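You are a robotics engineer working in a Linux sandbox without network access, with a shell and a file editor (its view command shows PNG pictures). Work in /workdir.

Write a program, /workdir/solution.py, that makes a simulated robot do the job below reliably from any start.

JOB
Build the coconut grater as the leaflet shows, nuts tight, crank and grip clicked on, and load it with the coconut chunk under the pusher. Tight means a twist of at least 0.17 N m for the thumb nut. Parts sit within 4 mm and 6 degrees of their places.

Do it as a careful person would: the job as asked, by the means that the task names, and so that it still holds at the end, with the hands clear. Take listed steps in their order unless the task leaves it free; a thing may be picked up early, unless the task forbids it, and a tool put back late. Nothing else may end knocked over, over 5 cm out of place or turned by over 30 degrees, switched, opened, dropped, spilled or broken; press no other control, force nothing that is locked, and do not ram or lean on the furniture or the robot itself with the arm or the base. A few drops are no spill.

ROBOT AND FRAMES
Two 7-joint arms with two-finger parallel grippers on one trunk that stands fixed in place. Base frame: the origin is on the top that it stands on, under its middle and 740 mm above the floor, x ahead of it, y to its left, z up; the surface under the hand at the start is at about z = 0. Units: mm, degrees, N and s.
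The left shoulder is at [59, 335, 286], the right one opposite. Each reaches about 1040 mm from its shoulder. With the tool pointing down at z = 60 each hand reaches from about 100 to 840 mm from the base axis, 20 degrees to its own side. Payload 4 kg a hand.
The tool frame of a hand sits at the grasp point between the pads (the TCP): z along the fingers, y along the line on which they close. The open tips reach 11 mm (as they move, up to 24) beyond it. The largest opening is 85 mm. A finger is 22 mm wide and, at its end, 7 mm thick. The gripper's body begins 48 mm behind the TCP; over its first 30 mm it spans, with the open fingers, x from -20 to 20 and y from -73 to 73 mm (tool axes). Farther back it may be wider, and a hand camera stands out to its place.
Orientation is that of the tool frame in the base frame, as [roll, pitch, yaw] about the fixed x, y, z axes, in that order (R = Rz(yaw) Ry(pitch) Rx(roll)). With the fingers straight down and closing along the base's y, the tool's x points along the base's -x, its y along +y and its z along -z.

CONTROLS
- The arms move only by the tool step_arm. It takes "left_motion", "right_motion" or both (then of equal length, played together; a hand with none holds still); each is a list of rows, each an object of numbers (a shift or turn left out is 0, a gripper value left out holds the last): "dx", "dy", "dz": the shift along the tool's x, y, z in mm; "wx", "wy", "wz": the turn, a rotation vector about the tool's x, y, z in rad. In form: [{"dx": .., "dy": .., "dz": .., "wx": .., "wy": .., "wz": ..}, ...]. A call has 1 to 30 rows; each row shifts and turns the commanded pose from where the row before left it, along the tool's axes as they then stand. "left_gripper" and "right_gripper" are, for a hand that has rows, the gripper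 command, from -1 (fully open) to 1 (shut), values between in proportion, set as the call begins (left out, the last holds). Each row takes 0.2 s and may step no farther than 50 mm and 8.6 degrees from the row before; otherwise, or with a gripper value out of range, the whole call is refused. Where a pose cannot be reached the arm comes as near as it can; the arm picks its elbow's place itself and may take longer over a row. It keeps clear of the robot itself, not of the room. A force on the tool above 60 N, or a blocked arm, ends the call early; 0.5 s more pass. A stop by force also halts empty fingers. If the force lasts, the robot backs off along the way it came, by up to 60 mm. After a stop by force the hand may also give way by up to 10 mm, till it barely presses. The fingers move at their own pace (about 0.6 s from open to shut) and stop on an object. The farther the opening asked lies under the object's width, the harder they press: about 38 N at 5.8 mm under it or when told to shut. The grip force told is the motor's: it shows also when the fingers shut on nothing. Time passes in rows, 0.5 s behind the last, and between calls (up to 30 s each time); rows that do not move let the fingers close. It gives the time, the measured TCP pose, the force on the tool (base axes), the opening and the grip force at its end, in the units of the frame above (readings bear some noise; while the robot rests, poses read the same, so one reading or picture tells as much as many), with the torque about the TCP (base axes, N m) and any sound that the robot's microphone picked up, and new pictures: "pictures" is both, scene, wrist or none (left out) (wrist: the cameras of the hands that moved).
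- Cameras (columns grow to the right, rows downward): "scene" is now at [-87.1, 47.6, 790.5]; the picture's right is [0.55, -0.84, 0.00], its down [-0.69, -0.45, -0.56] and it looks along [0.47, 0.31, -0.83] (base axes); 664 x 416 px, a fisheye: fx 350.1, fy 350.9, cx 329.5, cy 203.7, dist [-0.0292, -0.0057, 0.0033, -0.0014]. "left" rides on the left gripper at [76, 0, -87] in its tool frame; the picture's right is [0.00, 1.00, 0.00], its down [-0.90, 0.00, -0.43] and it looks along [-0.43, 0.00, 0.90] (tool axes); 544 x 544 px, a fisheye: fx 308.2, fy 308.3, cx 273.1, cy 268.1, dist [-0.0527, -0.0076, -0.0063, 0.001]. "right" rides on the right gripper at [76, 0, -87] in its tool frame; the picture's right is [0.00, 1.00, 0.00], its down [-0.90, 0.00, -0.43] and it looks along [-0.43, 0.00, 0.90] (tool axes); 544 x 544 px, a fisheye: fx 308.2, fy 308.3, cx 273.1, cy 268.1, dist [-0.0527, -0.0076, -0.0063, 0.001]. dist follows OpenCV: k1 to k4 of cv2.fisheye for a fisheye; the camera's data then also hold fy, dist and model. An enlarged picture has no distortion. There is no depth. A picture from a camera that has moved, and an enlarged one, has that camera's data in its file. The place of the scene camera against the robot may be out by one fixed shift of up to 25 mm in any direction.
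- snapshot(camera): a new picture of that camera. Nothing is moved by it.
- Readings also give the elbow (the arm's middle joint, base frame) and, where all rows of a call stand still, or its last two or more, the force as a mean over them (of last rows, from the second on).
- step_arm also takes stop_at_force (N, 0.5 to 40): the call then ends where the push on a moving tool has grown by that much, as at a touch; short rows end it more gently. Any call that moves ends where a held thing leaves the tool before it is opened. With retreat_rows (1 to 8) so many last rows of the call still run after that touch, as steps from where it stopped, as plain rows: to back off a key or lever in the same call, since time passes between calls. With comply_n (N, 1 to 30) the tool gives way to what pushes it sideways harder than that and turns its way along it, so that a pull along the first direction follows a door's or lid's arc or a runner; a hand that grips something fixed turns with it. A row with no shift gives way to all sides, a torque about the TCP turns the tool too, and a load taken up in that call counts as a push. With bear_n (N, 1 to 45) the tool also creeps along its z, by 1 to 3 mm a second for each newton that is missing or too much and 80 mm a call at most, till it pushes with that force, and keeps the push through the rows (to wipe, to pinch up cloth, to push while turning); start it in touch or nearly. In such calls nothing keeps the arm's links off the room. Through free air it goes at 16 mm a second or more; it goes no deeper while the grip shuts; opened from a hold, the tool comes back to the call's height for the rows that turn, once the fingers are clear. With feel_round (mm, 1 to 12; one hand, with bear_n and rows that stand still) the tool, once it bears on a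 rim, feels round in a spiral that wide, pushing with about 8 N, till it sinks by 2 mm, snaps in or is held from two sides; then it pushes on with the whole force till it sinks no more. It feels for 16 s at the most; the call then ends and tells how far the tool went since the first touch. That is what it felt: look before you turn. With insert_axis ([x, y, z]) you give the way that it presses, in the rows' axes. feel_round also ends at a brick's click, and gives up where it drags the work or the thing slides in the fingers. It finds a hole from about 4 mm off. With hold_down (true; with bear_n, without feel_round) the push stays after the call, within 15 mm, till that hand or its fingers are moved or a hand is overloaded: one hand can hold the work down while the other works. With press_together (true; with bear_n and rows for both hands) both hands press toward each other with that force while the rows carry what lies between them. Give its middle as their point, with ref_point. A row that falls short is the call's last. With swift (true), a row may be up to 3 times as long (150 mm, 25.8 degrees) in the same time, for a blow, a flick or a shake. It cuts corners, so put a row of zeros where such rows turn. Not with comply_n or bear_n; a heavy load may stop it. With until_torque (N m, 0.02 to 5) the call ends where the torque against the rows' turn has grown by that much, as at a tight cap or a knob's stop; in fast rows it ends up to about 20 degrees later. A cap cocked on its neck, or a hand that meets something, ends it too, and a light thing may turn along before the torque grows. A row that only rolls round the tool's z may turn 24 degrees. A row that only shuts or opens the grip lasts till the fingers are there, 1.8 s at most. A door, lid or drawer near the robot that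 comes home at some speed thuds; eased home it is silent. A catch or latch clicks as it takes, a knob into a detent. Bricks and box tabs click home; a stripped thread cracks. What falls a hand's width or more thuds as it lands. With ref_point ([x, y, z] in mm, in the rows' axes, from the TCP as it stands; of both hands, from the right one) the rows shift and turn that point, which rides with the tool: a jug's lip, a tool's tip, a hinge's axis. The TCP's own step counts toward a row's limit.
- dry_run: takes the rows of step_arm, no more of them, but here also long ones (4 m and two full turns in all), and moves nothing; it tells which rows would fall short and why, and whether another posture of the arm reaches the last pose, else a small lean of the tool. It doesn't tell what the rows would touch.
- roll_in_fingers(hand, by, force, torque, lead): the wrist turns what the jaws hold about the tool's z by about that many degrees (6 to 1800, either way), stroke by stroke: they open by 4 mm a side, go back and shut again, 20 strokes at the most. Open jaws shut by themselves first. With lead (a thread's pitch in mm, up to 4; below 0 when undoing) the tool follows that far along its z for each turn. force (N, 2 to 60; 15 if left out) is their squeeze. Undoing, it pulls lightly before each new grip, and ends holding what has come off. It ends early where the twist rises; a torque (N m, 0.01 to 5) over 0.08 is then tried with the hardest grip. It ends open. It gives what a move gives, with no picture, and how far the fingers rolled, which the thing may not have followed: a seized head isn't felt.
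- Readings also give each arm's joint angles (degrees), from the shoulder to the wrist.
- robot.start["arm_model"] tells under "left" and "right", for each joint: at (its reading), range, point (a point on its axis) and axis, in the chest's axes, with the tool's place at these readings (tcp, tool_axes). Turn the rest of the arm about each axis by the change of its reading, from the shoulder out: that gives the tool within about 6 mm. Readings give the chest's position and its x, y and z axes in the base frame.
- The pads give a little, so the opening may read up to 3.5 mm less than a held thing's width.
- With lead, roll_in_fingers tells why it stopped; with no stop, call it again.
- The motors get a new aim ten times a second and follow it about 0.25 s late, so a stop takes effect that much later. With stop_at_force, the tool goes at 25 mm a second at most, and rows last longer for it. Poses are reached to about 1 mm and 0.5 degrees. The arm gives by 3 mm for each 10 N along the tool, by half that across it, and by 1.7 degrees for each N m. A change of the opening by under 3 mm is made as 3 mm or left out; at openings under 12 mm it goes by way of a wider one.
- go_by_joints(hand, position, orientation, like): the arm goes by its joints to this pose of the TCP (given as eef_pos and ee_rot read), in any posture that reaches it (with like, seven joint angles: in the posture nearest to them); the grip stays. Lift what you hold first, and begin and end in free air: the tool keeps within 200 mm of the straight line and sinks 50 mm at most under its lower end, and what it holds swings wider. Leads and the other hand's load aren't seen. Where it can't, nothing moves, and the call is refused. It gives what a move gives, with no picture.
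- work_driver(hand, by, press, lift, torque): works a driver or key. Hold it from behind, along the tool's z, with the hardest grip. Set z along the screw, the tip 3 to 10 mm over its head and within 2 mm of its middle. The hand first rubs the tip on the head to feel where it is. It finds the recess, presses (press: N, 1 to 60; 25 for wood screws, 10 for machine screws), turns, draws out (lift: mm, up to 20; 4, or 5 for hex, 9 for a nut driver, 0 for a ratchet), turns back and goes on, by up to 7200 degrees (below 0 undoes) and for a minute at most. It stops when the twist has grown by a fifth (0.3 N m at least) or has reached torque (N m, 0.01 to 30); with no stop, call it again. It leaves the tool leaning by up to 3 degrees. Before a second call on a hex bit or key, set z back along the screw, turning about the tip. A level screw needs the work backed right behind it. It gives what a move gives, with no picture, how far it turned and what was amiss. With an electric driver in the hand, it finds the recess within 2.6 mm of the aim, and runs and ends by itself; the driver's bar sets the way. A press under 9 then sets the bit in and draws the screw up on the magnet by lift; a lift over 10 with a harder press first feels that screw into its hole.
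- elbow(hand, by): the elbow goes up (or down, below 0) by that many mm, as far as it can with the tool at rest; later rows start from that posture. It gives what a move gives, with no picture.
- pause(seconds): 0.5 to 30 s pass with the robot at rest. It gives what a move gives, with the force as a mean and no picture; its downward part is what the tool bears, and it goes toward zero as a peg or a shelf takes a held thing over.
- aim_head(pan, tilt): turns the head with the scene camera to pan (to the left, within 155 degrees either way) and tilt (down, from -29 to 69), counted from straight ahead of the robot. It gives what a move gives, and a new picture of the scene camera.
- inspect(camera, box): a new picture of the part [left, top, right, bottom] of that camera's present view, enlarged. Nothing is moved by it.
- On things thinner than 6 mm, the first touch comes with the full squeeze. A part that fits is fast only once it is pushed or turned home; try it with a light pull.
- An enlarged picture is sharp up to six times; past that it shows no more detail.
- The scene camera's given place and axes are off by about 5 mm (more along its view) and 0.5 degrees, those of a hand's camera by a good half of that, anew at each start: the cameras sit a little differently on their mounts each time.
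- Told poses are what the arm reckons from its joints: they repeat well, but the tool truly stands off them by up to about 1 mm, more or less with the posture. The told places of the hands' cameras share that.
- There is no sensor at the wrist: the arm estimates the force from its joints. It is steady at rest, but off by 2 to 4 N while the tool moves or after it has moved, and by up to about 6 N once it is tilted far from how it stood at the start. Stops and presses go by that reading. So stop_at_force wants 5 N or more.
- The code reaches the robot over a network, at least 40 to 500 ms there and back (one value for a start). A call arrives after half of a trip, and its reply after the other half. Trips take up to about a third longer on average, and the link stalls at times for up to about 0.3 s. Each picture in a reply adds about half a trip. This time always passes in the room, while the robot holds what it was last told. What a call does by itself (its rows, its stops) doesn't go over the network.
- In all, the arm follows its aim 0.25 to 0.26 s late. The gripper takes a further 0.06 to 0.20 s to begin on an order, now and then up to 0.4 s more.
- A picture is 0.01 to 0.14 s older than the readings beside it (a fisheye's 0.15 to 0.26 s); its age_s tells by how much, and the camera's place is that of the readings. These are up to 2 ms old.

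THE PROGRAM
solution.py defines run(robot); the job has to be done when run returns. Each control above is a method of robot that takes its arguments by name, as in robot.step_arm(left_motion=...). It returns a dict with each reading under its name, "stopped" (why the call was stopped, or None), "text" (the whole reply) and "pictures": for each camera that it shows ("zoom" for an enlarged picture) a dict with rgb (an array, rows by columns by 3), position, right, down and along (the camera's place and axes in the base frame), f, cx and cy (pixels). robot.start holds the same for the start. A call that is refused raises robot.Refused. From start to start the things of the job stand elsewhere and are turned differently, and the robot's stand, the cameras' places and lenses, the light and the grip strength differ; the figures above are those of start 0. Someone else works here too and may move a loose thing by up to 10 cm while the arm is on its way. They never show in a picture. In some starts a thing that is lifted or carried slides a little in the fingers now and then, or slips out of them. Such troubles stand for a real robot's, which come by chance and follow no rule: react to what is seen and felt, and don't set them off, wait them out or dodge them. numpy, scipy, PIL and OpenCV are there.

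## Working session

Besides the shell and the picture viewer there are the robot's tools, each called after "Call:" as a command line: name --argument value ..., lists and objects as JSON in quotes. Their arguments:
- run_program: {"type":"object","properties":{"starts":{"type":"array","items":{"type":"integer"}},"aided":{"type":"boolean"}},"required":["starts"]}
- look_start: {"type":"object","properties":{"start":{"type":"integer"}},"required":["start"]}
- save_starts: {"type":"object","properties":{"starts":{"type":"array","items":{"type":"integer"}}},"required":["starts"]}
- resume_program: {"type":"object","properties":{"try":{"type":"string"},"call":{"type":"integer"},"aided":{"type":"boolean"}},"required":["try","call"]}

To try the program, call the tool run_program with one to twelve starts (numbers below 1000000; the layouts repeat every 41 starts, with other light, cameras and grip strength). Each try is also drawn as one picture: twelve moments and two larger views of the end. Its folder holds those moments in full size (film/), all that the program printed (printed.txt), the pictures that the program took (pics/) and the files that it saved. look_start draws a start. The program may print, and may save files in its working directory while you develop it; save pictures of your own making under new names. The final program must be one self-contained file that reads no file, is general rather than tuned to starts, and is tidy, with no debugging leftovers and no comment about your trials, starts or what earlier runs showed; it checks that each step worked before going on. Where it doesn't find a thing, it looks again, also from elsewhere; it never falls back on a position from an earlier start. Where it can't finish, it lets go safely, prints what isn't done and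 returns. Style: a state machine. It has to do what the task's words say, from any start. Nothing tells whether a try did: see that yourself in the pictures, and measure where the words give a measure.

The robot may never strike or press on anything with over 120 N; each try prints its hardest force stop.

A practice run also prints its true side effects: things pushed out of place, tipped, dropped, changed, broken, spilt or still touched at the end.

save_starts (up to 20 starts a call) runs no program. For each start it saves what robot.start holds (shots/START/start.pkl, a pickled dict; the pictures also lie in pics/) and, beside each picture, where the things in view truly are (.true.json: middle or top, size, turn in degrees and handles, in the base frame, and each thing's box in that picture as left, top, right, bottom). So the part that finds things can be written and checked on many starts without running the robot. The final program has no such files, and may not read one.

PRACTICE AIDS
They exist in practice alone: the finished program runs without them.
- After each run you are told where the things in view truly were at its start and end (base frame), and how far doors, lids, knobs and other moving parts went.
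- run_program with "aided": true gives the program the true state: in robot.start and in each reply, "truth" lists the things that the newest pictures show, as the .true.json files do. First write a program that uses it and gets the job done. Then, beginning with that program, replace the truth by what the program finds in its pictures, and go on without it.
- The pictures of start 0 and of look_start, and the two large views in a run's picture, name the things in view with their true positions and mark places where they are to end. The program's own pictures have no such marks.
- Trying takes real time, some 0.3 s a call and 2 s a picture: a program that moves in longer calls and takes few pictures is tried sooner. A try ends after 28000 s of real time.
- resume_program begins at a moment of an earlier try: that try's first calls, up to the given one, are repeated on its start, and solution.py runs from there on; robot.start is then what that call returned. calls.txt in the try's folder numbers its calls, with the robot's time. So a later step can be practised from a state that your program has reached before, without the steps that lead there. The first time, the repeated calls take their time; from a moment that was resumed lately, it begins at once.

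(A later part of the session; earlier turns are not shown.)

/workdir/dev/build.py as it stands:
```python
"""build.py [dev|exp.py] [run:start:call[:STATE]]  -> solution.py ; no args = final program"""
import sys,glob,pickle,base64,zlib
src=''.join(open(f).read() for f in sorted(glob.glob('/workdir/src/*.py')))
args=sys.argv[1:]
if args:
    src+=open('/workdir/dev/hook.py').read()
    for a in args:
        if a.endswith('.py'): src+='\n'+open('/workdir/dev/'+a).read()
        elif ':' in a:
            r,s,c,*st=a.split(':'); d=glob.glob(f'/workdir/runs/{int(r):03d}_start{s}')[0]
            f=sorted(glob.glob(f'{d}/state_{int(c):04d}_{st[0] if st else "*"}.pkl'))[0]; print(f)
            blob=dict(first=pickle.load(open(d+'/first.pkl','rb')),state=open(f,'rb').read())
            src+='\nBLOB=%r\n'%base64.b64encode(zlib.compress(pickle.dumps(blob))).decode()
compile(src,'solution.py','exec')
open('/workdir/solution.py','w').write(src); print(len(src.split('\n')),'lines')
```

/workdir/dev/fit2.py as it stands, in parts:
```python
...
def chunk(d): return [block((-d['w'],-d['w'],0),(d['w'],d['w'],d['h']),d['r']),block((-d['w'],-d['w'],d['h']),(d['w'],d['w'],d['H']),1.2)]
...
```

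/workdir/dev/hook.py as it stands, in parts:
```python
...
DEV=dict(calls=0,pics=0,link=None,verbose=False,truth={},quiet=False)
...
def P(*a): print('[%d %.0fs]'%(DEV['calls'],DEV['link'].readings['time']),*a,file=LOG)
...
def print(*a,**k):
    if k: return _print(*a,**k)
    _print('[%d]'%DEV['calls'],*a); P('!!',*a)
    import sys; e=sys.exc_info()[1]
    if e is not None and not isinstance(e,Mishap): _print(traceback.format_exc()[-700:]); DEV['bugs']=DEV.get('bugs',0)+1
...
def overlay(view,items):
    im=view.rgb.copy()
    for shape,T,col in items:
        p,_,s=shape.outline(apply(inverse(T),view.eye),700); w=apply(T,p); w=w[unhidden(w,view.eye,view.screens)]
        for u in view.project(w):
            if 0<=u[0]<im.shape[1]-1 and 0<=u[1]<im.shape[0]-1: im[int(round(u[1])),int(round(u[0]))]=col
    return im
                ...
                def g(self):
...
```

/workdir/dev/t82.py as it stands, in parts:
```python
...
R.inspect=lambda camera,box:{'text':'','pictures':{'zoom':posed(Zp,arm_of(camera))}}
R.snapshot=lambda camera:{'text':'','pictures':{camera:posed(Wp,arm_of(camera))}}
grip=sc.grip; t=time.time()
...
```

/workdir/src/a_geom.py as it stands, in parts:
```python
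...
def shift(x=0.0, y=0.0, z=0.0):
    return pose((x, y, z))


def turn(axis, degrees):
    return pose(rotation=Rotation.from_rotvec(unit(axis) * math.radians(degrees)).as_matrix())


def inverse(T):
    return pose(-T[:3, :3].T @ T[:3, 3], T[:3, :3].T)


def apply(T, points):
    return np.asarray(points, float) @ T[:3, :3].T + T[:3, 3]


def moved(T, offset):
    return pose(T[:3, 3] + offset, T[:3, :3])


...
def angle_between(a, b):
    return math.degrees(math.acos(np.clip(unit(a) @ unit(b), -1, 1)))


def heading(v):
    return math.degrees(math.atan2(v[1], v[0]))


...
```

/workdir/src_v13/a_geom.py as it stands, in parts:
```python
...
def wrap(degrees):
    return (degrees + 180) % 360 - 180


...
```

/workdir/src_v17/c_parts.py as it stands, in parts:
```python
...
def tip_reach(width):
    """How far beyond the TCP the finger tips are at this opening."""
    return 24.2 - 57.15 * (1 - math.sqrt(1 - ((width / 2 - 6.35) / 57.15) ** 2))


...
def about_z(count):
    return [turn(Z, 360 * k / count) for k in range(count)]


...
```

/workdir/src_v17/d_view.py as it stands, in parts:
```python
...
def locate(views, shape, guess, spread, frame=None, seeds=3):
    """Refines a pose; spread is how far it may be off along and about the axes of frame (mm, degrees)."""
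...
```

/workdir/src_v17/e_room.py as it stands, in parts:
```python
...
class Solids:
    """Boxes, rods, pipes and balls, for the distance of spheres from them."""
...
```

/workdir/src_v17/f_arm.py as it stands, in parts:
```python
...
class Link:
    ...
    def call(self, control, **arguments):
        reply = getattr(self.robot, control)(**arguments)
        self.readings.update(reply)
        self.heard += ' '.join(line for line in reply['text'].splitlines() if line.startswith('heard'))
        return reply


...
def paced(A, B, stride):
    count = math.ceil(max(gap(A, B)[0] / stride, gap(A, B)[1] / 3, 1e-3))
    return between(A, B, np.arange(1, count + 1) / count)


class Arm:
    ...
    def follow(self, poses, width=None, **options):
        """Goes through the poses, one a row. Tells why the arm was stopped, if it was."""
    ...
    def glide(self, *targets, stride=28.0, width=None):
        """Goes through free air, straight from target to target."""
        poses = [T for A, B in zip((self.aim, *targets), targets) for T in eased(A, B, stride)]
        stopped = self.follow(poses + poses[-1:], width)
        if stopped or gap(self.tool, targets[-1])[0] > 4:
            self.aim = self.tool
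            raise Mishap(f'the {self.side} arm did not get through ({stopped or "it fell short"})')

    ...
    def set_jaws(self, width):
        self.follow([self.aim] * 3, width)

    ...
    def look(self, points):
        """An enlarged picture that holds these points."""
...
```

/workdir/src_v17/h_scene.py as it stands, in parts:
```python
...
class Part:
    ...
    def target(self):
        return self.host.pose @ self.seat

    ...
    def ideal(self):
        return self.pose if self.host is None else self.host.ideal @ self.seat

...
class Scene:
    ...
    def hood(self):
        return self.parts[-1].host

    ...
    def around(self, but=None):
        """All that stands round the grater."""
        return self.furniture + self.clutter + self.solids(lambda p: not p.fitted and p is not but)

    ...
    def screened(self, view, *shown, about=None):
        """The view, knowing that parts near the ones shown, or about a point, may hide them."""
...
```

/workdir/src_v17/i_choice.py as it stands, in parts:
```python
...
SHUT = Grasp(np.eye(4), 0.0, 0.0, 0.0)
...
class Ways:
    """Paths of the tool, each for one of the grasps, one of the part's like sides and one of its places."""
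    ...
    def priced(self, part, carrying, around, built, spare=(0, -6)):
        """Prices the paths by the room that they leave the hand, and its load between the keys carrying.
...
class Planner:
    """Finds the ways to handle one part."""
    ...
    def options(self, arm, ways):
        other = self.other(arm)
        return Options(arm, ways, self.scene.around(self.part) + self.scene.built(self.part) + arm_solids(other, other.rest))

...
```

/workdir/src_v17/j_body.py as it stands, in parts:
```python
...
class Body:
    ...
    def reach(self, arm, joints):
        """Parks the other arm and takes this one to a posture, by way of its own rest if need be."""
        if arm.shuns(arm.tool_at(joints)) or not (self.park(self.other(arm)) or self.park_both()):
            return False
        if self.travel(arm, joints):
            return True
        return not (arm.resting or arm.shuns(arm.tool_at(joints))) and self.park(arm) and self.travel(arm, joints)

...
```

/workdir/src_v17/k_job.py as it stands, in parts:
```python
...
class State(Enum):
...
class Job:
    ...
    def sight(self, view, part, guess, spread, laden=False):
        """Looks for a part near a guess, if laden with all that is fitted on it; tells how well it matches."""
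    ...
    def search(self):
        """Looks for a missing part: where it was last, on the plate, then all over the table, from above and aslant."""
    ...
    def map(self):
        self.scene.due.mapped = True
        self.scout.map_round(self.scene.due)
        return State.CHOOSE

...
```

```bash
cd /workdir && cat > dev/t60.py <<'E'
import re,glob,numpy as np
def vec(s): return np.array([float(v) for v in re.findall(r'-?\d+\.?\d*',s)])
for d in sorted(glob.glob('runs/05[268]_start*')):
    L=open(d+'/log.txt').read().split('\n')
    ks=[k for k,l in enumerate(L) if 'ALIGN coconut' in l]
    if not ks: continue
    L=L[ks[-1]:]
    try:
        z=vec(L[0].split('[')[-1])
        c=next(l for l in L if 'locate chunk' in l); ce=vec(re.search(r'err\[(.*?)\]',c)[1]); ct=re.search(r' t(\d+)',c)[1]; cy=float(re.search(r' y(-?[\d.]+)',c)[1])
        h=[l for l in L[:12] if 'locate hood' in l][-1]; he=vec(re.search(r'err\[(.*?)\]',h)[1]); hy=float(re.search(r' y(-?[\d.]+)',h)[1])
        lag=vec(re.search(r'lag (\[.*?\])',[l for l in L[:14] if 'lag' in l][-1])[1])
        st=next(l for l in L if 'step' in l); gf=st.split()[-1]
        v=next(k for k,l in enumerate(L) if 'VERIFY coconut' in l)
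        f=[l for l in L[v:v+22] if 'locate chunk' in l][-1]; fd=vec(re.search(r'd\[(.*?)\]',f)[1]); fe=vec(re.search(r'err\[(.*?)\]',f)[1]); ft=re.search(r' t(\d+)',f)[1]; fy=float(re.search(r' y(-?[\d.]+)',f)[1])
        a=np.radians(hy); R=np.array([[np.cos(a),np.sin(a)],[-np.sin(a),np.cos(a)]])
        aim=R@(lag-ce+he)[:2]; land=R@(fd-fe+he)[:2]
        w=lambda x:(x+45)%90-45
        au=re.search(r'chunk.*',[l for l in L if 'audit' in l][-1])[0]
        print(d[5:].replace('_start',' '),'lean',(R@z[:2]).round(1),'F',gf,'held t',ct,'y%d'%w(cy-hy),'aim',aim.round(1),'land',land.round(1),'t',ft,'y%d'%w(fy-hy),'|',au.split(' pusher')[0][5:])
    except Exception as e: print(d,'--',repr(e)[:40])
E
python3 dev/t60.py
```

```text
052 44 lean [-0.5 -0. ] F 10.6 held t 1 y0 aim [ 1.6 -0.9] land [ 2.7 -2.8] t 3 y0 | [3,0,0] y-180 t2
052 46 lean [-0.  0.] F 8.4 held t 0 y2 aim [-0.5  1.4] land [0.8 3.8] t 6 y-3 | [2,4,0] y177 t1
052 51 lean [ 0. -0.] F 8.9 held t 1 y-2 aim [0.3 1.7] land [0.9 3.7] t 9 y0 | [1,4,1] y-93 t3
052 54 lean [-0.3  0. ] F 14.0 held t 0 y-1 aim [0.3 0.4] land [ 4.9 -1.3] t 8 y2 | [5,-1,0] y-177 t3
052 56 lean [-0. -0.] F 13.5 held t 0 y-1 aim [ 0.1 -1. ] land [-1.1  3.8] t 6 y0 | [1,4,1] y0 t4
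052 59 lean [0.7 0. ] F 8.7 held t 0 y1 aim [0.6 0.9] land [-1.9  0.3] t 3 y4 | [0,0,0] y-86 t2
052 67 lean [ 0.5 -0. ] F 10.4 held t 2 y0 aim [-0.4 -0.2] land [-0.9 -1.9] t 7 y1 | [-1,-3,0] y90 t3
052 69 lean [-0.  0.] F 11.5 held t 1 y-1 aim [-0.4  0.6] land [0.1 0.2] t 2 y0 | [0,0,0] y-180 t2
056 107 lean [-0.  -0.2] F 9.2 held t 1 y0 aim [0.5 0.5] land [2.7 3. ] t 3 y0 | [3,2,0] y-179 t2
056 82 lean [ 0.3 -0. ] F 9.1 held t 1 y1 aim [-0.5  0.3] land [-2.4  2.3] t 5 y-3 | [-1,2,0] y-4 t0
056 83 lean [ 0.  -0.5] F 9.5 held t 0 y0 aim [-0.1 -0.1] land [1.4 2.3] t 8 y-1 | [1,3,0] y179 t8
056 84 lean [ 0. -0.] F 16.0 held t 1 y1 aim [-0.3 -0.1] land [-1.2 -1.4] t 4 y0 | [-1,-1,0] y0 t2
056 86 lean [-0.  0.] F 9.7 held t 0 y1 aim [1.6 0.9] land [1.8 1.9] t 1 y0 | [1,3,0] y-90 t1
056 88 lean [ 0. -0.] F 9.3 held t 1 y0 aim [ 0.7 -0.1] land [ 3.9 -2.9] t 10 y0 | [6,-5,1] y1 t1
056 89 lean [-0.  0.] F 14.2 held t 1 y-1 aim [-0.6  0.7] land [-0.6 -1.5] t 5 y1 | [0,-4,0] y-89 t4
056 90 lean [ 0. -0.] F 10.4 held t 1 y-1 aim [ 0.4 -0.1] land [ 2.1 -2.1] t 7 y-6 | [2,-1,1] y-6 t1
056 91 lean [0. 0.] F 11.1 held t 1 y1 aim [0.  0.8] land [2.3 1.7] t 4 y-9 | [2,3,0] y172 t2
056 93 lean [-0.3  0. ] F 9.4 held t 3 y-2 aim [0.  1.2] land [-0.1 -0.6] t 8 y0 | [-1,-3,0] y177 t2
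056 94 lean [0. 0.] F 10.7 held t 1 y0 aim [ 0.5 -0.3] land [-3.7 -4.2] t 0 y-1 | [-3,-4,0] y-90 t0
056 96 lean [-0.   0.5] F 11.7 held t 1 y0 aim [ 0.1 -0.1] land [ 1.3 -2.9] t 10 y-1 | [2,-4,0] y-178 t3
058 100 lean [0.3 0. ] F 15.3 held t 0 y-1 aim [-1.3  0.4] land [-1.   3.5] t 9 y1 | [-1,4,1] y-175 t1
058 101 lean [0. 0.] F 10.9 held t 1 y2 aim [ 0.9 -0.8] land [-1.9 -1.6] t 10 y-4 | [-1,-3,1] y89 t1
058 102 lean [ 0.7 -0. ] F 13.4 held t 4 y0 aim [-0.2 -0.7] land [-3.6  0.6] t 1 y0 | [-4,0,0] y0 t1
058 103 lean [-0.5  0. ] F 15.6 held t 1 y-1 aim [-0.  1.] land [-2.8  2.8] t 7 y-4 | [-4,4,0] y-95 t2
058 105 lean [0.  0.2] F 9.1 held t 1 y-1 aim [0.5 0.4] land [-2.5  2.1] t 8 y1 | [-4,2,1] y91 t3
058 106 lean [-0. -0.] F 9.3 held t 1 y-1 aim [0.3 0.5] land [-0.1 -1.3] t 8 y6 | [0,-3,0] y6 t5
058 108 lean [0.  0.5] F 8.4 held t 1 y0 aim [-0.9  0.6] land [-0.1 -3.5] t 8 y0 | [0,-3,0] y-90 t5
058 109 lean [ 0.  -0.3] F 15.3 held t 1 y0 aim [ 0.9 -0.2] land [1.1 2.1] t 1 y-2 | [1,3,0] y88 t1
058 112 lean [0.3 0. ] F 12.1 held t 0 y0 aim [ 0.8 -1.1] land [ 1.4 -2.8] t 9 y0 | [3,-6,0] y92 t1
058 98 lean [0.2 0. ] F 13.7 held t 2 y1 aim [-0.6  0.6] land [-4.1 -0.7] t 4 y-4 | [-4,0,0] y-94 t1
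058 99 lean [-0.2  0. ] F 11.5 held t 2 y1 aim [-0.2 -0.8] land [-3.  -2.5] t 12 y1 | [-3,-6,1] y1 t1
```

```bash
cd /workdir && cat > dev/e32.py <<'E'
# practice only: slides the chunk about in the chute with the shut fingers
DEV.update(mishaps=30,cpu=2500,simtime=4000)
def truth_of(name):
    ts=[t for t in DEV['link'].readings.get('truth',[]) if t['name'].endswith(name)]
    return ts[0] if ts else None
class DevJob(Job):
    def true_rel(self):
        b,h,c=truth_of('base'),truth_of('hood'),truth_of('chunk'); out=''
        H=self.scene.hood.ideal; R=H[:3,:3]
        if h: out+=' hood %s y%.0f t%s'%(((h['centre']-apply(H,(0,0,39)))@R).round(1),wrap(h['yaw']-heading(R[:,0])),h['tilt'])
        if h and c: out+=' chunk %s y%.0f t%s'%(((np.array(c['centre'])-h['centre'])@R).round(1)[:2],(c['yaw']-h['yaw']+45)%90-45,c['tilt'])
        return out
    def see_chunk(self,arm,T):
        sc=self.scene; chunk=sc.parts[-2]; hood=sc.hood
        arm.glide(T@shift(-70,0,-50))
        view=arm.look(apply(hood.pose,np.array([(a*30,b*30,z) for a in(1,-1) for b in(1,-1) for z in(30,78)])))
        DEV['quiet']=True
        hood_m=self.sight(view,hood,hood.pose,(1.5,1.5,0.5,0.5,0.5,1.5))
        v=sc.screened(view,chunk); tried=[]
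        for th in(-10,-5,0,5,10):
            a=np.radians(th); g=chunk.target@shift(0,25*np.sin(a),-25+25*np.cos(a)+12/np.cos(a))@turn(X,-th)@shift(0,0,-12)
            tried.append(locate([v],chunk.kind.shape,g,(3.2,0.8,0.5,1.5,0.3,6),g@shift(0,0,12),seeds=2))
        found,score=max(tried,key=lambda e:e[1]); DEV['quiet']=False; DEV['pics']+=1
        Image.fromarray(overlay(v,[(chunk.kind.shape,found,(0,0,255)),(hood.kind.shape,hood.pose,(255,0,0))])).save('C%03d.jpg'%DEV['pics'],quality=85)
        chunk.pose=found; L=inverse(chunk.target)@found
        top=apply(L,(0,0,23.6))[:2]; yaw=(heading(L[:3,0])+45)%90-45
        P('SEE hood %.2f chunk %.2f top'%(hood_m,score),top,'mid',apply(L,(0,0,12))[:2],'yaw %.1f tilt %.1f'%(yaw,angle_between(L[:3,2],Z)),'|',self.true_rel(),'#%d'%DEV['pics'])
        return top,yaw
    def tool_on(self,turned,xy=(0,0),yaw=0,up=0):
        return self.scene.parts[-2].target@shift(*xy,23.6+up)@turn(Z,yaw)@turned@turn(Y,180)@shift(0,0,-tip_reach(0))
    def rep(self,arm,what,snap=False):
        R=self.scene.hood.ideal[:3,:3]
        if snap: self.link.call('snapshot',camera='scene')
        P('   ',what,'lag',((arm.tool-arm.aim)[:3,3]@R).round(1),'F',((arm.force-self.free_force)@R).round(1),'w',arm.width,self.true_rel() if snap else '')
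    def drag(self,arm,turned,d,dyaw,press,dither):
        at=partial(self.tool_on,turned); p0,p1=-d/2,d/2
        arm.glide(at(p0,-dyaw/2,42)); self.free_force=arm.force
        s=arm.follow(paced(arm.aim,at(p0,-dyaw/2,6),4.5)+[at(p0,-dyaw/2,6)]*2,stop_at_force=8); self.rep(arm,'above %s'%s)
        arm.follow(paced(arm.aim,at(p0,-dyaw/2,-press),1.5)+[at(p0,-dyaw/2,-press)]*2); self.rep(arm,'down')
        n=12 if dither else 6
        rows=[at(p0+(k/n)*d,dyaw*(k/n-.5)+dither*np.sin(k*np.pi/2),-press) for k in range(1,n+1)]
        arm.follow(rows+rows[-1:]); self.rep(arm,'dragged',True)
        arm.follow(paced(arm.aim,at(p1,dyaw/2,6),2)+paced(at(p1,dyaw/2,6),at((0,0),0,42),8))
    def choose(self):
        sc=self.scene; chunk=sc.parts[-2]
        if not chunk.fitted or DEV.get('poked'): return Job.choose(self)
        DEV['poked']=True; rng=np.random.default_rng(1)
        for round_,ks in enumerate(((0,2),(1,3))):
            turns=np.array(about_z(4))[list(ks)]
            paths=np.array([(T@shift(-70,0,-50),T@shift(0,0,-42),T) for T in map(self.tool_on,turns)])
            ways=Ways([SHUT],paths,turned=turns).priced(chunk,slice(2,3),sc.around(),Solids())
            pl=Planner(sc,chunk,self.arms)
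            plans=sorted((q for a in self.arms for q in pl.options(a,ways).plans()),key=lambda q:q.price+q.arm.resting)
            P('PLANS',[(q.arm.side,round(q.price,1)) for q in plans])
            self.part=chunk
            for self.plan in plans:
                if self.body.reach(self.arm,self.plan.first): break
            arm,turned=self.arm,self.plan.turned; arm.set_jaws(0); T=self.tool_on(turned)
            P('tool x in hood frame',(T[:3,0]@sc.hood.ideal[:3,:3]).round())
            top,yaw=self.see_chunk(arm,T)
            if round_==0:
                at=partial(self.tool_on,turned); arm.glide(at(up=42)); self.free_force=arm.force
                s=arm.follow(paced(arm.aim,at(up=5),4.5),stop_at_force=8); self.rep(arm,'in %s'%s,True)
                for xy in((0,3),(0,5),(0,7),(0,-3),(0,-5),(0,-7),(0,0),(6,0),(9,0),(-6,0),(-9,0),(0,0)):
                    arm.follow(paced(arm.aim,at(xy,up=5),2)+[at(xy,up=5)]); self.rep(arm,'probe %s'%(xy,),True)
                arm.glide(at(up=42),stride=10); top,yaw=self.see_chunk(arm,T)
            for k,(press,dither) in enumerate(((0,0),(0,0),(1.5,0),(1.5,0),(0,3),(0,3),(1.5,3),(1.5,3))):
                goal,gy=(np.zeros(2),0) if np.linalg.norm(top)>2.2 else (rng.choice([-3.,3.],2),rng.choice([-6,6]))
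                d=np.clip(goal-top,-5,5); dy=np.clip(gy-yaw,-8,8)
                P('DRAG press',press,'dither',dither,'d',d,'dyaw %.1f'%dy)
                self.drag(arm,turned,d,dy,press,dither)
                t2,y2=self.see_chunk(arm,self.tool_on(turned)); P('RESULT',(t2-top).round(1),'of',d,'yaw %.1f of %.1f'%(y2-yaw,dy)); top,yaw=t2,y2
        return State.FINISH
E
grep -n "def heading" -A4 src/a_geom.py; grep -n "def about_z" -A3 src/*.py; grep -n "def tip_reach" -A4 src/*.py; grep -c . runs/058_start99/calls.txt; sed -n 640,646p runs/058_start99/calls.txt; cat runs/058_start99/printed.txt; python3 dev/build.py dev e32.py 58:99:644:CHOOSE
```

```text
78:def heading(v):
79-    return math.degrees(math.atan2(v[1], v[0]))
80-
81-
82-def swing(a, b):
src/c_parts.py:101:def about_z(count):
src/c_parts.py-102-    return [turn(Z, 360 * k / count) for k in range(count)]
src/c_parts.py-103-
src/c_parts.py-104-
src/c_parts.py:8:def tip_reach(width):
src/c_parts.py-9-    """How far beyond the TCP the finger tips are at this opening."""
src/c_parts.py-10-    return 24.2 - 57.15 * (1 - math.sqrt(1 - ((width / 2 - 6.35) / 57.15) ** 2))
src/c_parts.py-11-
src/c_parts.py-12-
671
640 1377.4 s step_arm
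641 1379.1 s step_arm
642 1381.1 s step_arm
643 1383.1 s step_arm
644 1383.4 s inspect
645 1388.3 s go_by_joints
646 1392.2 s go_by_joints
[670] The grater is built and loaded.
drops 0
/workdir/runs/058_start99/state_0644_CHOOSE.pkl
3361 lines
```

Call:
resume_program --try "058_start99" --call 644 --aided true

```text
start 99: the program ran to its end; ended at 1442 s after 28 calls; force stops 0; side effects: none; picture: runs/061_start99/film.png
truly, at the start (base frame, mm): green grater base middle [416.0, 209.0, 23.0], turned -93.0 degrees; white catch bowl middle [412.0, 404.0, 21.0], turned -114.0 degrees; square post middle [276.0, 252.0, 51.0], turned -48.0 degrees; lock pin middle [158.0, 86.0, 9.0], turned 180.0 degrees; drum cradle middle [171.0, 290.0, 35.0], turned -161.0 degrees; grater drum middle [477.0, -35.0, 46.0], turned 49.0 degrees; feed hood middle [228.0, 450.0, 39.0], turned -38.0 degrees; coconut chunk middle [434.0, 65.0, 12.0], turned -28.0 degrees; wooden pusher middle [315.0, 30.0, 35.0], turned -159.0 degrees; thumb nut middle [274.0, 200.0, 12.0], turned -143.0 degrees; thumb nut middle [180.0, -10.0, 12.0], turned 64.0 degrees; grater crank middle [371.0, -95.0, 11.0], turned 131.0 degrees; crank grip middle [286.0, 99.0, 11.0], turned -164.0 degrees; brass top nut middle [380.0, -170.0, 11.0], turned -90.0 degrees; rusty cone middle [450.0, -170.0, 26.0], turned -90.0 degrees; coconut grater leaflet middle [666.0, 217.0, 133.0], turned -92.0 degrees
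truly, at the end (base frame, mm): green grater base middle [416.0, 209.0, 23.0], turned -93.0 degrees; white catch bowl middle [418.0, 241.0, 37.0], turned -55.0 degrees; square post middle [413.0, 169.0, 67.0], turned -93.0 degrees; lock pin middle [405.0, 169.0, 32.0], turned -93.0 degrees; drum cradle middle [414.0, 169.0, 136.0], turned -93.0 degrees; grater drum middle [412.0, 155.0, 151.0], turned 179.0 degrees; feed hood middle [413.0, 169.0, 190.0], turned -94.0 degrees; coconut chunk middle [409.0, 173.0, 187.0], turned -92.0 degrees; wooden pusher middle [411.0, 169.0, 234.0], turned 86.0 degrees; thumb nut middle [470.0, 166.0, 171.0], turned -174.0 degrees; thumb nut middle [358.0, 172.0, 171.0], turned 131.0 degrees; grater crank middle [410.0, 107.0, 118.0], turned -1.0 degrees; crank grip middle [410.0, 91.0, 83.0], turned -4.0 degrees
[644] choose: need at least one array to concatenate
 (most recent call last):
  File "solution.py", line 2533, in run
    state = getattr(self, state.name.lower())()
  File "solution.py", line 3247, in g
    return f(self)
  File "solution.py", line 3336, in choose
    ways=Ways([SHUT],paths,turned=turns).priced(chunk,slice(2,3),sc.around(),Solids())
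  File "solution.py", line 1908, in priced
    room = room_for(self.paths[live, keys], spheres, solids)
  File "solution.py", line 1123, in room_for
    centres = placed(spheres, sweep(paths))
                              ~~~~~^^^^^^^
  File "solution.py", line 1114, in sweep
    return np.concatenate(legs, 1)
           ~~~~~~~~~~~~~~^^^^^^^^^
ValueError: need at least one array to concatenate

[671] The grater is built and loaded.
drops 0
```

```bash
cd /workdir && sed -i 's/slice(2,3)/slice(1,3)/' dev/e32.py && python3 dev/build.py dev e32.py 58:99:644:CHOOSE
```

```text
/workdir/runs/058_start99/state_0644_CHOOSE.pkl
3361 lines
```

Call:
resume_program --try "058_start99" --call 644 --aided true

```text
start 99: the program ran to its end; ended at 1698 s after 172 calls; force stops 0; side effects: none; picture: runs/062_start99/film.png
truly, at the start (base frame, mm): green grater base middle [416.0, 209.0, 23.0], turned -93.0 degrees; white catch bowl middle [412.0, 404.0, 21.0], turned -114.0 degrees; square post middle [276.0, 252.0, 51.0], turned -48.0 degrees; lock pin middle [158.0, 86.0, 9.0], turned 180.0 degrees; drum cradle middle [171.0, 290.0, 35.0], turned -161.0 degrees; grater drum middle [477.0, -35.0, 46.0], turned 49.0 degrees; feed hood middle [228.0, 450.0, 39.0], turned -38.0 degrees; coconut chunk middle [434.0, 65.0, 12.0], turned -28.0 degrees; wooden pusher middle [315.0, 30.0, 35.0], turned -159.0 degrees; thumb nut middle [274.0, 200.0, 12.0], turned -143.0 degrees; thumb nut middle [180.0, -10.0, 12.0], turned 64.0 degrees; grater crank middle [371.0, -95.0, 11.0], turned 131.0 degrees; crank grip middle [286.0, 99.0, 11.0], turned -164.0 degrees; brass top nut middle [380.0, -170.0, 11.0], turned -90.0 degrees; rusty cone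 middle [450.0, -170.0, 26.0], turned -90.0 degrees; coconut grater leaflet middle [666.0, 217.0, 133.0], turned -92.0 degrees
truly, at the end (base frame, mm): green grater base middle [416.0, 209.0, 23.0], turned -93.0 degrees; white catch bowl middle [418.0, 241.0, 37.0], turned -55.0 degrees; square post middle [414.0, 169.0, 67.0], turned -92.0 degrees; lock pin middle [405.0, 169.0, 32.0], turned -93.0 degrees; drum cradle middle [414.0, 169.0, 136.0], turned -93.0 degrees; grater drum middle [413.0, 155.0, 151.0], turned -35.0 degrees; feed hood middle [413.0, 169.0, 190.0], turned -94.0 degrees; coconut chunk middle [410.0, 169.0, 187.0], turned -94.0 degrees; wooden pusher middle [315.0, 30.0, 35.0], turned -159.0 degrees; thumb nut middle [470.0, 166.0, 171.0], turned -174.0 degrees; thumb nut middle [358.0, 172.0, 171.0], turned 131.0 degrees; grater crank middle [410.0, 107.0, 117.0], turned 153.0 degrees; crank grip middle [409.0, 91.0, 82.0], turned -4.0 degrees
[815] Not done: pusher
drops 0
```

```bash
cd /workdir && cut -c1-190 runs/062_start99/log.txt | grep -v "  step \|locate" | head -150
```

```text
[644 1383s] CHOOSE  
[644 1383s] PLANS [('right', np.float64(0.5)), ('right', np.float64(0.7)), ('left', np.float64(0.6)), ('left', np.float64(0.6)), ('left', np.float64(0.8)), ('left', np.float64(0.8))]
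[648 1397s] tool x in hood frame [-1.  0. -0.]
[650 1399s] SEE hood 1.30 chunk 0.99 top [-3.7 -5.8] mid [-3.7 -3.8] yaw 0.6 tilt 10.1 |  hood [-0.6  0.3  1.7] y-1 t0 chunk [-3.9 -3.2] y1 t12 #1
[653 1404s]     in None lag [ 0.1 -0.2 -0.3] F [-1.4  0.2  0.4] w 0.0  hood [-0.6  0.3  1.7] y-1 t0 chunk [-3.9 -3.2] y1 t12
[655 1406s]     probe (0, 3) lag [ 0.1 -0.5 -0.3] F [-1.4 -0.3  0.8] w 0.0  hood [-0.6  0.3  1.7] y-1 t0 chunk [-3.9 -3.2] y1 t12
[657 1408s]     probe (0, 5) lag [-0.  -0.3 -0.5] F [-1.5 -0.2  0.9] w 0.0  hood [-0.6  0.3  1.7] y-1 t0 chunk [-3.9 -3.2] y1 t12
[659 1410s]     probe (0, 7) lag [-0.1 -0.3 -0.4] F [-1.5 -0.3  1.2] w 0.0  hood [0.4 1.4 1.7] y-1 t0 chunk [-3.9 -3.2] y0 t12
[661 1412s]     probe (0, -3) lag [ 0.6 -0.3 -0.5] F [-0.6  0.4  0.5] w 0.0  hood [-0.6  0.3  1.7] y-1 t0 chunk [-3.9 -3.2] y0 t12
[663 1414s]     probe (0, -5) lag [ 0.4 -0.2 -0.5] F [-0.6  0.9 -0.3] w 0.0  hood [ 0.5 -0.6  1.7] y-1 t0 chunk [-3.9 -2.2] y1 t13
[665 1415s]     probe (0, -7) lag [ 0.1 -0.3 -0.3] F [-0.9  0.8 -0.3] w 0.0  hood [-0.5 -1.7  1.7] y-1 t1 chunk [-2.9 -3.1] y1 t14
[667 1417s]     probe (0, 0) lag [ 0.  -0.1 -0.3] F [-1.6  0.   0.1] w 0.0  hood [-0.6  0.3  1.7] y-1 t0 chunk [-3.9 -3.2] y1 t12
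[669 1419s]     probe (6, 0) lag [ 0.   0.2 -0.6] F [-2.3  0.6  0.1] w 0.0  hood [-0.6  0.3  1.7] y-1 t0 chunk [-3.9 -3.2] y1 t12
[671 1421s]     probe (9, 0) lag [-0.1 -0.  -0.2] F [-2.1  0.2  0.4] w 0.0  hood [1.4 0.4 1.7] y-1 t1 chunk [-3.9 -3.2] y1 t12
[673 1424s]     probe (-6, 0) lag [-0.4 -0.2 -0.6] F [ 0.8 -0.5  0.2] w 0.0  hood [-0.6  0.3  1.7] y-1 t0 chunk [-3.9 -3.2] y0 t12
[675 1426s]     probe (-9, 0) lag [ 0.6 -0.  -0.5] F [ 1.  -0.2 -0.2] w 0.0  hood [-3.6  0.2  1.7] y-1 t1 chunk [-2.9 -3.1] y0 t12
[677 1428s]     probe (0, 0) lag [-0.1  0.2 -0. ] F [ 0.1  0.1 -1.4] w 0.0  hood [-0.6  0.3  1.7] y-1 t0 chunk [-3.9 -3.2] y0 t12
[680 1433s] SEE hood 1.29 chunk 1.00 top [-3.7 -5.8] mid [-3.7 -3.8] yaw 0.5 tilt 10.0 |  hood [-0.6  0.3  1.7] y-1 t0 chunk [-3.9 -3.2] y0 t12 #2
[680 1433s] DRAG press 0 dither 0 d [3.7 5. ] dyaw -0.5
[682 1439s]     above None lag [ 0.   0.1 -0.9] F [-1.7  1.8 -0.4] w 0.0 
[683 1441s]     down lag [-0.2  1.1  2.2] F [-0.6  1.6  3.5] w 0.0 
[685 1443s]     dragged lag [-0.9  0.3  1.8] F [-1.7  1.   2.3] w 0.0  hood [1.4 0.4 1.7] y-1 t1 chunk [-2.9 -1.1] y0 t2
[688 1448s] SEE hood 1.21 chunk 1.00 top [-1.8 -5.2] mid [-1.8 -3.2] yaw -0.2 tilt 9.8 |  hood [-0.6  0.3  1.7] y-1 t0 chunk [-1.9 -3.1] y0 t11 #3
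[688 1448s] RESULT [1.9 0.6] of [3.7 5. ] yaw -0.7 of -0.5
[688 1448s] DRAG press 0 dither 0 d [1.8 5. ] dyaw 0.2
[690 1453s]     above None lag [-0.2 -0.5 -0.6] F [-1.1 -0.9 -1.1] w 0.0 
[691 1455s]     down lag [-0.5  0.3  1.9] F [-1.1 -0.6  2.4] w 0.0 
[693 1457s]     dragged lag [-1.3 -0.7  1.6] F [-1.1 -1.3  1.8] w 0.0  hood [0.4 0.4 1.7] y-1 t0 chunk [-1.9 -1.1] y0 t0
[696 1462s] SEE hood 1.26 chunk 1.00 top [-1.1 -5.8] mid [-1.1 -3.9] yaw -0.2 tilt 9.7 |  hood [-0.6  0.3  1.7] y-1 t0 chunk [-0.9 -3. ] y0 t11 #4
[696 1462s] RESULT [ 0.7 -0.6] of [1.8 5. ] yaw -0.0 of 0.2
[696 1462s] DRAG press 1.5 dither 0 d [1.1 5. ] dyaw 0.2
[698 1468s]     above None lag [-0.4 -0.6 -0.3] F [-1.1 -0.3  1.4] w 0.0 
[699 1470s]     down lag [-0.9  0.7  3.1] F [-0.5 -0.8  4.4] w 0.0 
[701 1472s]     dragged lag [-1.1 -0.7  2.7] F [-1.4 -1.   5. ] w 0.0  hood [0.4 0.4 1.7] y-1 t0 chunk [-1.9 -1.1] y0 t0
[704 1477s] SEE hood 1.29 chunk 0.99 top [-0.9 -5.8] mid [-0.9 -3.8] yaw -0.5 tilt 10.0 |  hood [-0.6  0.3  1.7] y-1 t0 chunk [-0.9 -3. ] y0 t11 #5
[704 1477s] RESULT [0.1 0. ] of [1.1 5. ] yaw -0.3 of 0.2
[704 1477s] DRAG press 1.5 dither 0 d [0.9 5. ] dyaw 0.5
[706 1483s]     above None lag [ 0.2 -0.5 -0.3] F [-1.3 -1.9 -0.2] w 0.0 
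[707 1485s]     down lag [-0.6  0.6  3. ] F [-1.  -2.1  3.5] w 0.0 
[709 1487s]     dragged lag [-0.3 -0.3  2.7] F [-1.3 -2.1  2.7] w 0.0  hood [0.4 0.4 1.7] y-1 t0 chunk [-0.9 -1. ] y0 t0
[712 1492s] SEE hood 1.27 chunk 0.98 top [-0.3 -5.9] mid [-0.3 -3.9] yaw 0.1 tilt 10.0 |  hood [-0.6  0.3  1.7] y-1 t0 chunk [ 0.1 -3. ] y0 t12 #6
[712 1492s] RESULT [ 0.7 -0. ] of [0.9 5. ] yaw 0.6 of 0.5
[712 1492s] DRAG press 0 dither 3 d [0.3 5. ] dyaw -0.1
[714 1498s]     above None lag [ 0.4 -1.2  0. ] F [-0.1  1.1 -1.2] w 0.0 
[715 1500s]     down lag [-0.1 -0.   1.5] F [0.1 0.6 1.6] w 0.0 
[717 1503s]     dragged lag [-0.1 -0.3  1. ] F [-0.9 -0.8  1.9] w 0.0  hood [-0.6  0.3  1.7] y-1 t0 chunk [ 0.1 -2. ] y1 t0
[720 1508s] SEE hood 1.26 chunk 0.99 top [ 0.4 -5.7] mid [ 0.4 -3.7] yaw 0.9 tilt 9.8 |  hood [-0.6  0.3  1.7] y-1 t0 chunk [ 0.2 -4. ] y1 t9 #7
[720 1508s] RESULT [0.7 0.2] of [0.3 5. ] yaw 0.8 of -0.1
[720 1508s] DRAG press 0 dither 3 d [-0.4  5. ] dyaw -0.9
[722 1514s]     above None lag [-0.1 -1.2 -0.5] F [-0.1  0.5  0.9] w 0.0 
[723 1516s]     down lag [-0.4 -0.8  1.2] F [0.3 0.5 3. ] w 0.0 
[725 1519s]     dragged lag [-0.  -0.8  1.2] F [-1.6 -1.1  2.2] w 0.0  hood [-0.6  0.3  1.7] y-1 t0 chunk [ 0.1 -2. ] y-1 t1
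[728 1524s] SEE hood 1.27 chunk 0.99 top [ 0.6 -5.5] mid [ 0.6 -3.6] yaw -1.2 tilt 9.4 |  hood [-0.6  0.3  1.7] y-1 t0 chunk [ 1.2 -3.9] y-1 t8 #8
[728 1524s] RESULT [0.2 0.1] of [-0.4  5. ] yaw -2.1 of -0.9
[728 1524s] DRAG press 1.5 dither 3 d [-0.6  5. ] dyaw 1.2
[730 1529s]     above None lag [-0.3 -1.5 -0.3] F [0.3 1.2 0.2] w 0.0 
[731 1531s]     down lag [-0.4 -1.1  2.5] F [0.6 1.4 3.5] w 0.0 
[733 1535s]     dragged lag [-1.  -1.7  2.6] F [0.9 0.4 4.2] w 0.0  hood [-0.6  0.3  1.7] y-1 t0 chunk [ 0.1 -1. ] y-2 t0
[736 1540s] SEE hood 1.28 chunk 1.00 top [ 0.1 -5.6] mid [ 0.1 -3.5] yaw -2.7 tilt 10.0 |  hood [-0.6  0.3  1.7] y-1 t0 chunk [ 0.1 -3. ] y-2 t11 #9
[736 1540s] RESULT [-0.5 -0. ] of [-0.6  5. ] yaw -1.5 of 1.2
[736 1540s] DRAG press 1.5 dither 3 d [-0.1  5. ] dyaw 2.7
[738 1545s]     above None lag [-0.4 -1.7  0.1] F [-0.8  0.9  0.9] w 0.0 
[739 1548s]     down lag [-0.9 -1.6  2.8] F [0.7 0.  4.6] w 0.0 
[741 1551s]     dragged lag [-0.4 -1.5  2.4] F [-0.9 -0.2  3.1] w 0.0  hood [0.4 1.4 1.7] y-1 t0 chunk [-0.9 -1. ] y0 t0
[744 1556s] SEE hood 1.31 chunk 0.98 top [ 0.3 -5. ] mid [ 0.3 -3. ] yaw -0.3 tilt 9.9 |  hood [-0.6  0.3  1.7] y-1 t0 chunk [ 0.1 -2. ] y0 t11 #10
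[744 1556s] RESULT [0.2 0.6] of [-0.1  5. ] yaw 2.4 of 2.7
[744 1556s] PLANS [('right', np.float64(0.5)), ('right', np.float64(0.6)), ('right', np.float64(0.6)), ('right', np.float64(0.8)), ('left', np.float64(0.6)), ('left', np.float64(0.6)), ('lef
[747 1565s] tool x in hood frame [0. 1. 0.]
[749 1567s] SEE hood 1.29 chunk 0.99 top [ 0.1 -4.7] mid [ 0.1 -3.5] yaw -0.4 tilt 5.9 |  hood [-0.6  0.3  1.7] y-1 t0 chunk [ 0.1 -2. ] y0 t11 #11
[749 1567s] DRAG press 0 dither 0 d [-0.1  4.7] dyaw 0.4
[751 1572s]     above None lag [-0.   0.5  0.4] F [ 0.7 -0.5  0.3] w 0.0 
[752 1574s]     down lag [-0.4  0.8  1.4] F [0.6 1.6 2.9] w 0.0 
[754 1576s]     dragged lag [-0.7 -0.2  0.8] F [ 0.2 -0.5  2.3] w 0.0  hood [-0.6  1.3  1.7] y-1 t0 chunk [ 0.1 -2. ] y0 t0
[757 1582s] SEE hood 1.22 chunk 1.00 top [-0.  -5.9] mid [-0. -4.] yaw -0.1 tilt 9.4 |  hood [-0.6  0.3  1.7] y-1 t0 chunk [ 0.2 -4. ] y0 t9 #12
[757 1582s] RESULT [-0.1 -1.2] of [-0.1  4.7] yaw 0.3 of 0.4
[757 1582s] DRAG press 0 dither 0 d [0. 5.] dyaw 0.1
[759 1588s]     above None lag [-0.3  0.2 -0. ] F [-1.4  0.8  2.1] w 0.0 
[760 1590s]     down lag [-0.7  0.4  1.4] F [-2.3  1.5  4.3] w 0.0 
[762 1593s]     dragged lag [ 0.2 -0.5  0.9] F [-2.1  0.6  2.4] w 0.0  hood [-0.6  0.3  1.7] y-1 t0 chunk [ 1.1 -1. ] y0 t0
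[765 1598s] SEE hood 1.26 chunk 0.97 top [ 0.8 -6. ] mid [ 0.8 -4.1] yaw -0.2 tilt 9.6 |  hood [-0.6  0.3  1.7] y-1 t0 chunk [ 1.1 -2.9] y0 t10 #13
[765 1598s] RESULT [ 0.8 -0.1] of [0. 5.] yaw -0.1 of 0.1
[765 1598s] DRAG press 1.5 dither 0 d [-0.8  5. ] dyaw 0.2
[767 1603s]     above None lag [ 0.1 -0.5  0.3] F [-0.1  1.   0.3] w 0.0 
[768 1605s]     down lag [-0.4  0.5  2.1] F [-0.6  2.3  2.8] w 0.0 
[770 1608s]     dragged lag [-0.2 -1.4  2.1] F [-0.  -0.   3.4] w 0.0  hood [-0.6  0.3  1.7] y-1 t0 chunk [ 1.1 -2. ] y0 t0
[773 1613s] SEE hood 1.24 chunk 1.00 top [ 0.5 -5.9] mid [ 0.5 -4. ] yaw -0.2 tilt 9.5 |  hood [-0.6  0.3  1.7] y-1 t0 chunk [ 1.2 -3.9] y0 t9 #14
[773 1613s] RESULT [-0.3  0.1] of [-0.8  5. ] yaw -0.0 of 0.2
[773 1613s] DRAG press 1.5 dither 0 d [-0.5  5. ] dyaw 0.2
[775 1618s]     above None lag [ 0.1 -0.4 -0.3] F [-0.9 -0.4  0.4] w 0.0 
[776 1620s]     down lag [-0.4  0.1  1.9] F [-0.   0.5  2.3] w 0.0 
[778 1622s]     dragged lag [-0.6 -1.4  1.7] F [ 0.3 -1.2  2.9] w 0.0  hood [-0.6  1.3  1.7] y-1 t0 chunk [ 0.1 -3. ] y0 t0
[781 1628s] SEE hood 1.24 chunk 0.99 top [ 0.2 -5.9] mid [ 0.2 -4. ] yaw 0.0 tilt 9.6 |  hood [-0.6  0.3  1.7] y-1 t0 chunk [ 0.1 -3. ] y0 t10 #15
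[781 1628s] RESULT [-0.4  0. ] of [-0.5  5. ] yaw 0.2 of 0.2
[781 1628s] DRAG press 0 dither 3 d [-0.2  5. ] dyaw -0.0
[783 1633s]     above None lag [ 0.3 -0.2  0.3] F [1.2 0.5 0.2] w 0.0 
[784 1635s]     down lag [-0.1 -0.8  1.1] F [0.4 1.5 0.6] w 0.0 
[786 1638s]     dragged lag [ 0.2 -0.5  0.8] F [ 1.3 -1.2 -0.6] w 0.0  hood [-0.6  0.3  1.7] y-1 t0 chunk [ 1.2 -4.9] y-1 t2
[789 1644s] SEE hood 1.24 chunk 0.97 top [ 0.6 -5.6] mid [ 0.6 -3.8] yaw -1.1 tilt 9.1 |  hood [-0.6  0.3  1.7] y-1 t0 chunk [ 1.2 -4.9] y-1 t2 #16
[789 1644s] RESULT [0.5 0.3] of [-0.2  5. ] yaw -1.1 of -0.0
[789 1644s] DRAG press 0 dither 3 d [-0.6  5. ] dyaw 1.1
[791 1649s]     above None lag [ 0.1 -0.8  0.8] F [-0.4 -0.6 -0.3] w 0.0 
[792 1651s]     down lag [-0.  -0.5  0.6] F [-0.5 -0.6 -0.8] w 0.0 
[794 1654s]     dragged lag [ 0.2 -0.7  0.3] F [-1.6  0.4 -0.7] w 0.0  hood [-0.6  0.3  1.7] y-1 t0 chunk [ 2.2 -4.9] y-3 t0
[797 1659s] SEE hood 1.26 chunk 0.95 top [ 1.4 -4.5] mid [ 1.4 -3.4] yaw -2.7 tilt 5.7 |  hood [-0.6  0.3  1.7] y-1 t0 chunk [ 2.2 -4.9] y-3 t0 #17
[797 1659s] RESULT [0.8 1.1] of [-0.6  5. ] yaw -1.6 of 1.1
[797 1659s] DRAG press 1.5 dither 3 d [-1.4  4.5] dyaw 2.7
[799 1665s]     above None lag [ 0.4 -1.   0.5] F [ 0.2  0.5 -0.4] w 0.0 
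[800 1667s]     down lag [ 0.5 -1.   1.5] F [0.3 0.2 0.4] w 0.0 
[802 1670s]     dragged lag [-0.  -1.2  1.4] F [-0.2  0.3  1.2] w 0.0  hood [-0.6  0.3  1.7] y-1 t0 chunk [0. 0.] y0 t0
[805 1675s] SEE hood 1.23 chunk 0.99 top [-0.4 -4.4] mid [-0.4 -3.2] yaw -0.3 tilt 6.1 |  hood [-0.6  0.3  1.7] y-1 t0 chunk [ 0.1 -3. ] y0 t11 #18
[805 1675s] RESULT [-1.8  0.1] of [-1.4  4.5] yaw 2.4 of 2.7
[805 1675s] DRAG press 1.5 dither 3 d [0.4 4.4] dyaw 0.3
[807 1681s]     above None lag [ 0.2 -1.1  0.7] F [-0.1  0.2  0.9] w 0.0 
[808 1683s]     down lag [ 0.3 -0.8  1.4] F [-0.2  1.1  3.2] w 0.0 
[810 1686s]     dragged lag [-0.2 -1.   1.7] F [ 1.4 -0.1  4. ] w 0.0  hood [-0.6  0.3  1.7] y-1 t0 chunk [0. 0.] y0 t1
[813 1691s] SEE hood 1.23 chunk 0.98 top [-0.2 -5. ] mid [-0.2 -3.7] yaw -0.4 tilt 6.4 |  hood [-0.6  0.3  1.7] y-1 t0 chunk [ 0.1 -3. ] y0 t11 #19
[813 1691s] RESULT [ 0.2 -0.6] of [0.4 4.4] yaw -0.1 of 0.3
[813 1691s] FINISH coconut chunk 
[815 1698s] !! Not done: pusher
[815 1698s] end; cpu 8 s
[816 1698s] audit bowl[1,0,0] y38 t0 post[0,0,0] y1 t0 pin[1,-1,0] y0 t3 cradle[0,0,0] y0 t0 drum[2,0,1] y58 t90 hood[0,-1,1] y-1 t0 nut[0,0,1] y-136 t0 nut[0,0,1] y-81 t0 crank[2,-1,0] y-11
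```

```bash
cd /workdir
cat > dev/e33.py <<'E'
# practice only: does the pusher draw the chunk along?
exec_=None
class DevJob(DevJob):
    def choose(self): return Job.choose(self)
    def rel(self):
        out=self.true_rel(); h,p=truth_of('hood'),truth_of('pusher'); R=self.scene.hood.ideal[:3,:3]
        if h and p: out+=' pusher %s t%s'%(((np.array(p['centre'])-h['centre'])@R).round(1),p['tilt'])
        return out
    def insert(self):
        part,arm=self.part,self.arm; R=self.scene.hood.ideal[:3,:3]
        home=part.target@self.plan.turned@inverse(part.held); self.home=home
        def at(x,y,up): return moved(home,R@(x,y,up))
        def go(what,*ps,stride=1.0):
            rows=[T for A,B in zip((arm.aim,*[at(*p) for p in ps]),[at(*p) for p in ps]) for T in paced(A,B,stride)]
            arm.follow(rows+rows[-1:]); self.link.call('snapshot',camera='scene')
            P('T',what,ps[-1],'tool',((arm.tool-home)[:3,3]@R).round(1),'F',((arm.force-self.free_force)@R).round(1),self.rel())
        arm.glide(at(0,0,39)); self.free_force=arm.force
        go('in',(0,0,8),stride=3.5)
        go('corner',(-2,-2,6))
        for z in(4,3,2,1,0): go('down',(-2,-2,z))
        go('sweep y',(-2,3,0)); go('more',(-2,5,0)); go('sweep x',(3,3,0)); go('more',(5,3,0)); go('mid',(1.5,1.5,0))
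        go('back',(-3,-3,0)); go('up',(-2,-2,6))
        go('down hard',(-2,-2,-2)); go('sweep',(4,4,-2)); go('up',(2,2,6)); go('corner',(-2,-2,6))
        go('down light',(-2,-2,1)); go('sweep',(4,4,1)); go('press',(3,3,0)); go('up',(2,2,6)); go('corner',(-2,-2,6))
        go('down',(-2,-2,2.5)); go('slant',(4,4,0)); go('mid',(1.2,1.2,0))
        return State.RELEASE
E
python3 dev/build.py dev e32.py e33.py 58:99:644:CHOOSE
```

```text
/workdir/runs/058_start99/state_0644_CHOOSE.pkl
3388 lines
```

Call:
resume_program --try "058_start99" --call 644 --aided true

```text
start 99: the program ran to its end; ended at 1500 s after 78 calls; force stops 0; side effects: none; picture: runs/063_start99/film.png
truly, at the start (base frame, mm): green grater base middle [416.0, 209.0, 23.0], turned -93.0 degrees; white catch bowl middle [412.0, 404.0, 21.0], turned -114.0 degrees; square post middle [276.0, 252.0, 51.0], turned -48.0 degrees; lock pin middle [158.0, 86.0, 9.0], turned 180.0 degrees; drum cradle middle [171.0, 290.0, 35.0], turned -161.0 degrees; grater drum middle [477.0, -35.0, 46.0], turned 49.0 degrees; feed hood middle [228.0, 450.0, 39.0], turned -38.0 degrees; coconut chunk middle [434.0, 65.0, 12.0], turned -28.0 degrees; wooden pusher middle [315.0, 30.0, 35.0], turned -159.0 degrees; thumb nut middle [274.0, 200.0, 12.0], turned -143.0 degrees; thumb nut middle [180.0, -10.0, 12.0], turned 64.0 degrees; grater crank middle [371.0, -95.0, 11.0], turned 131.0 degrees; crank grip middle [286.0, 99.0, 11.0], turned -164.0 degrees; brass top nut middle [380.0, -170.0, 11.0], turned -90.0 degrees; rusty cone middle [450.0, -170.0, 26.0], turned -90.0 degrees; coconut grater leaflet middle [666.0, 217.0, 133.0], turned -92.0 degrees
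truly, at the end (base frame, mm): green grater base middle [416.0, 209.0, 23.0], turned -93.0 degrees; white catch bowl middle [418.0, 241.0, 37.0], turned -55.0 degrees; square post middle [414.0, 169.0, 67.0], turned -93.0 degrees; lock pin middle [405.0, 169.0, 32.0], turned -93.0 degrees; drum cradle middle [414.0, 169.0, 136.0], turned -93.0 degrees; grater drum middle [414.0, 155.0, 151.0], turned -6.0 degrees; feed hood middle [414.0, 169.0, 190.0], turned -94.0 degrees; coconut chunk middle [410.0, 168.0, 187.0], turned -91.0 degrees; wooden pusher middle [412.0, 168.0, 234.0], turned 86.0 degrees; thumb nut middle [470.0, 166.0, 171.0], turned -174.0 degrees; thumb nut middle [358.0, 172.0, 171.0], turned 131.0 degrees; grater crank middle [410.0, 107.0, 118.0], turned 174.0 degrees; crank grip middle [408.0, 91.0, 83.0], turned -3.0 degrees
[721] The grater is built and loaded.
drops 0
```

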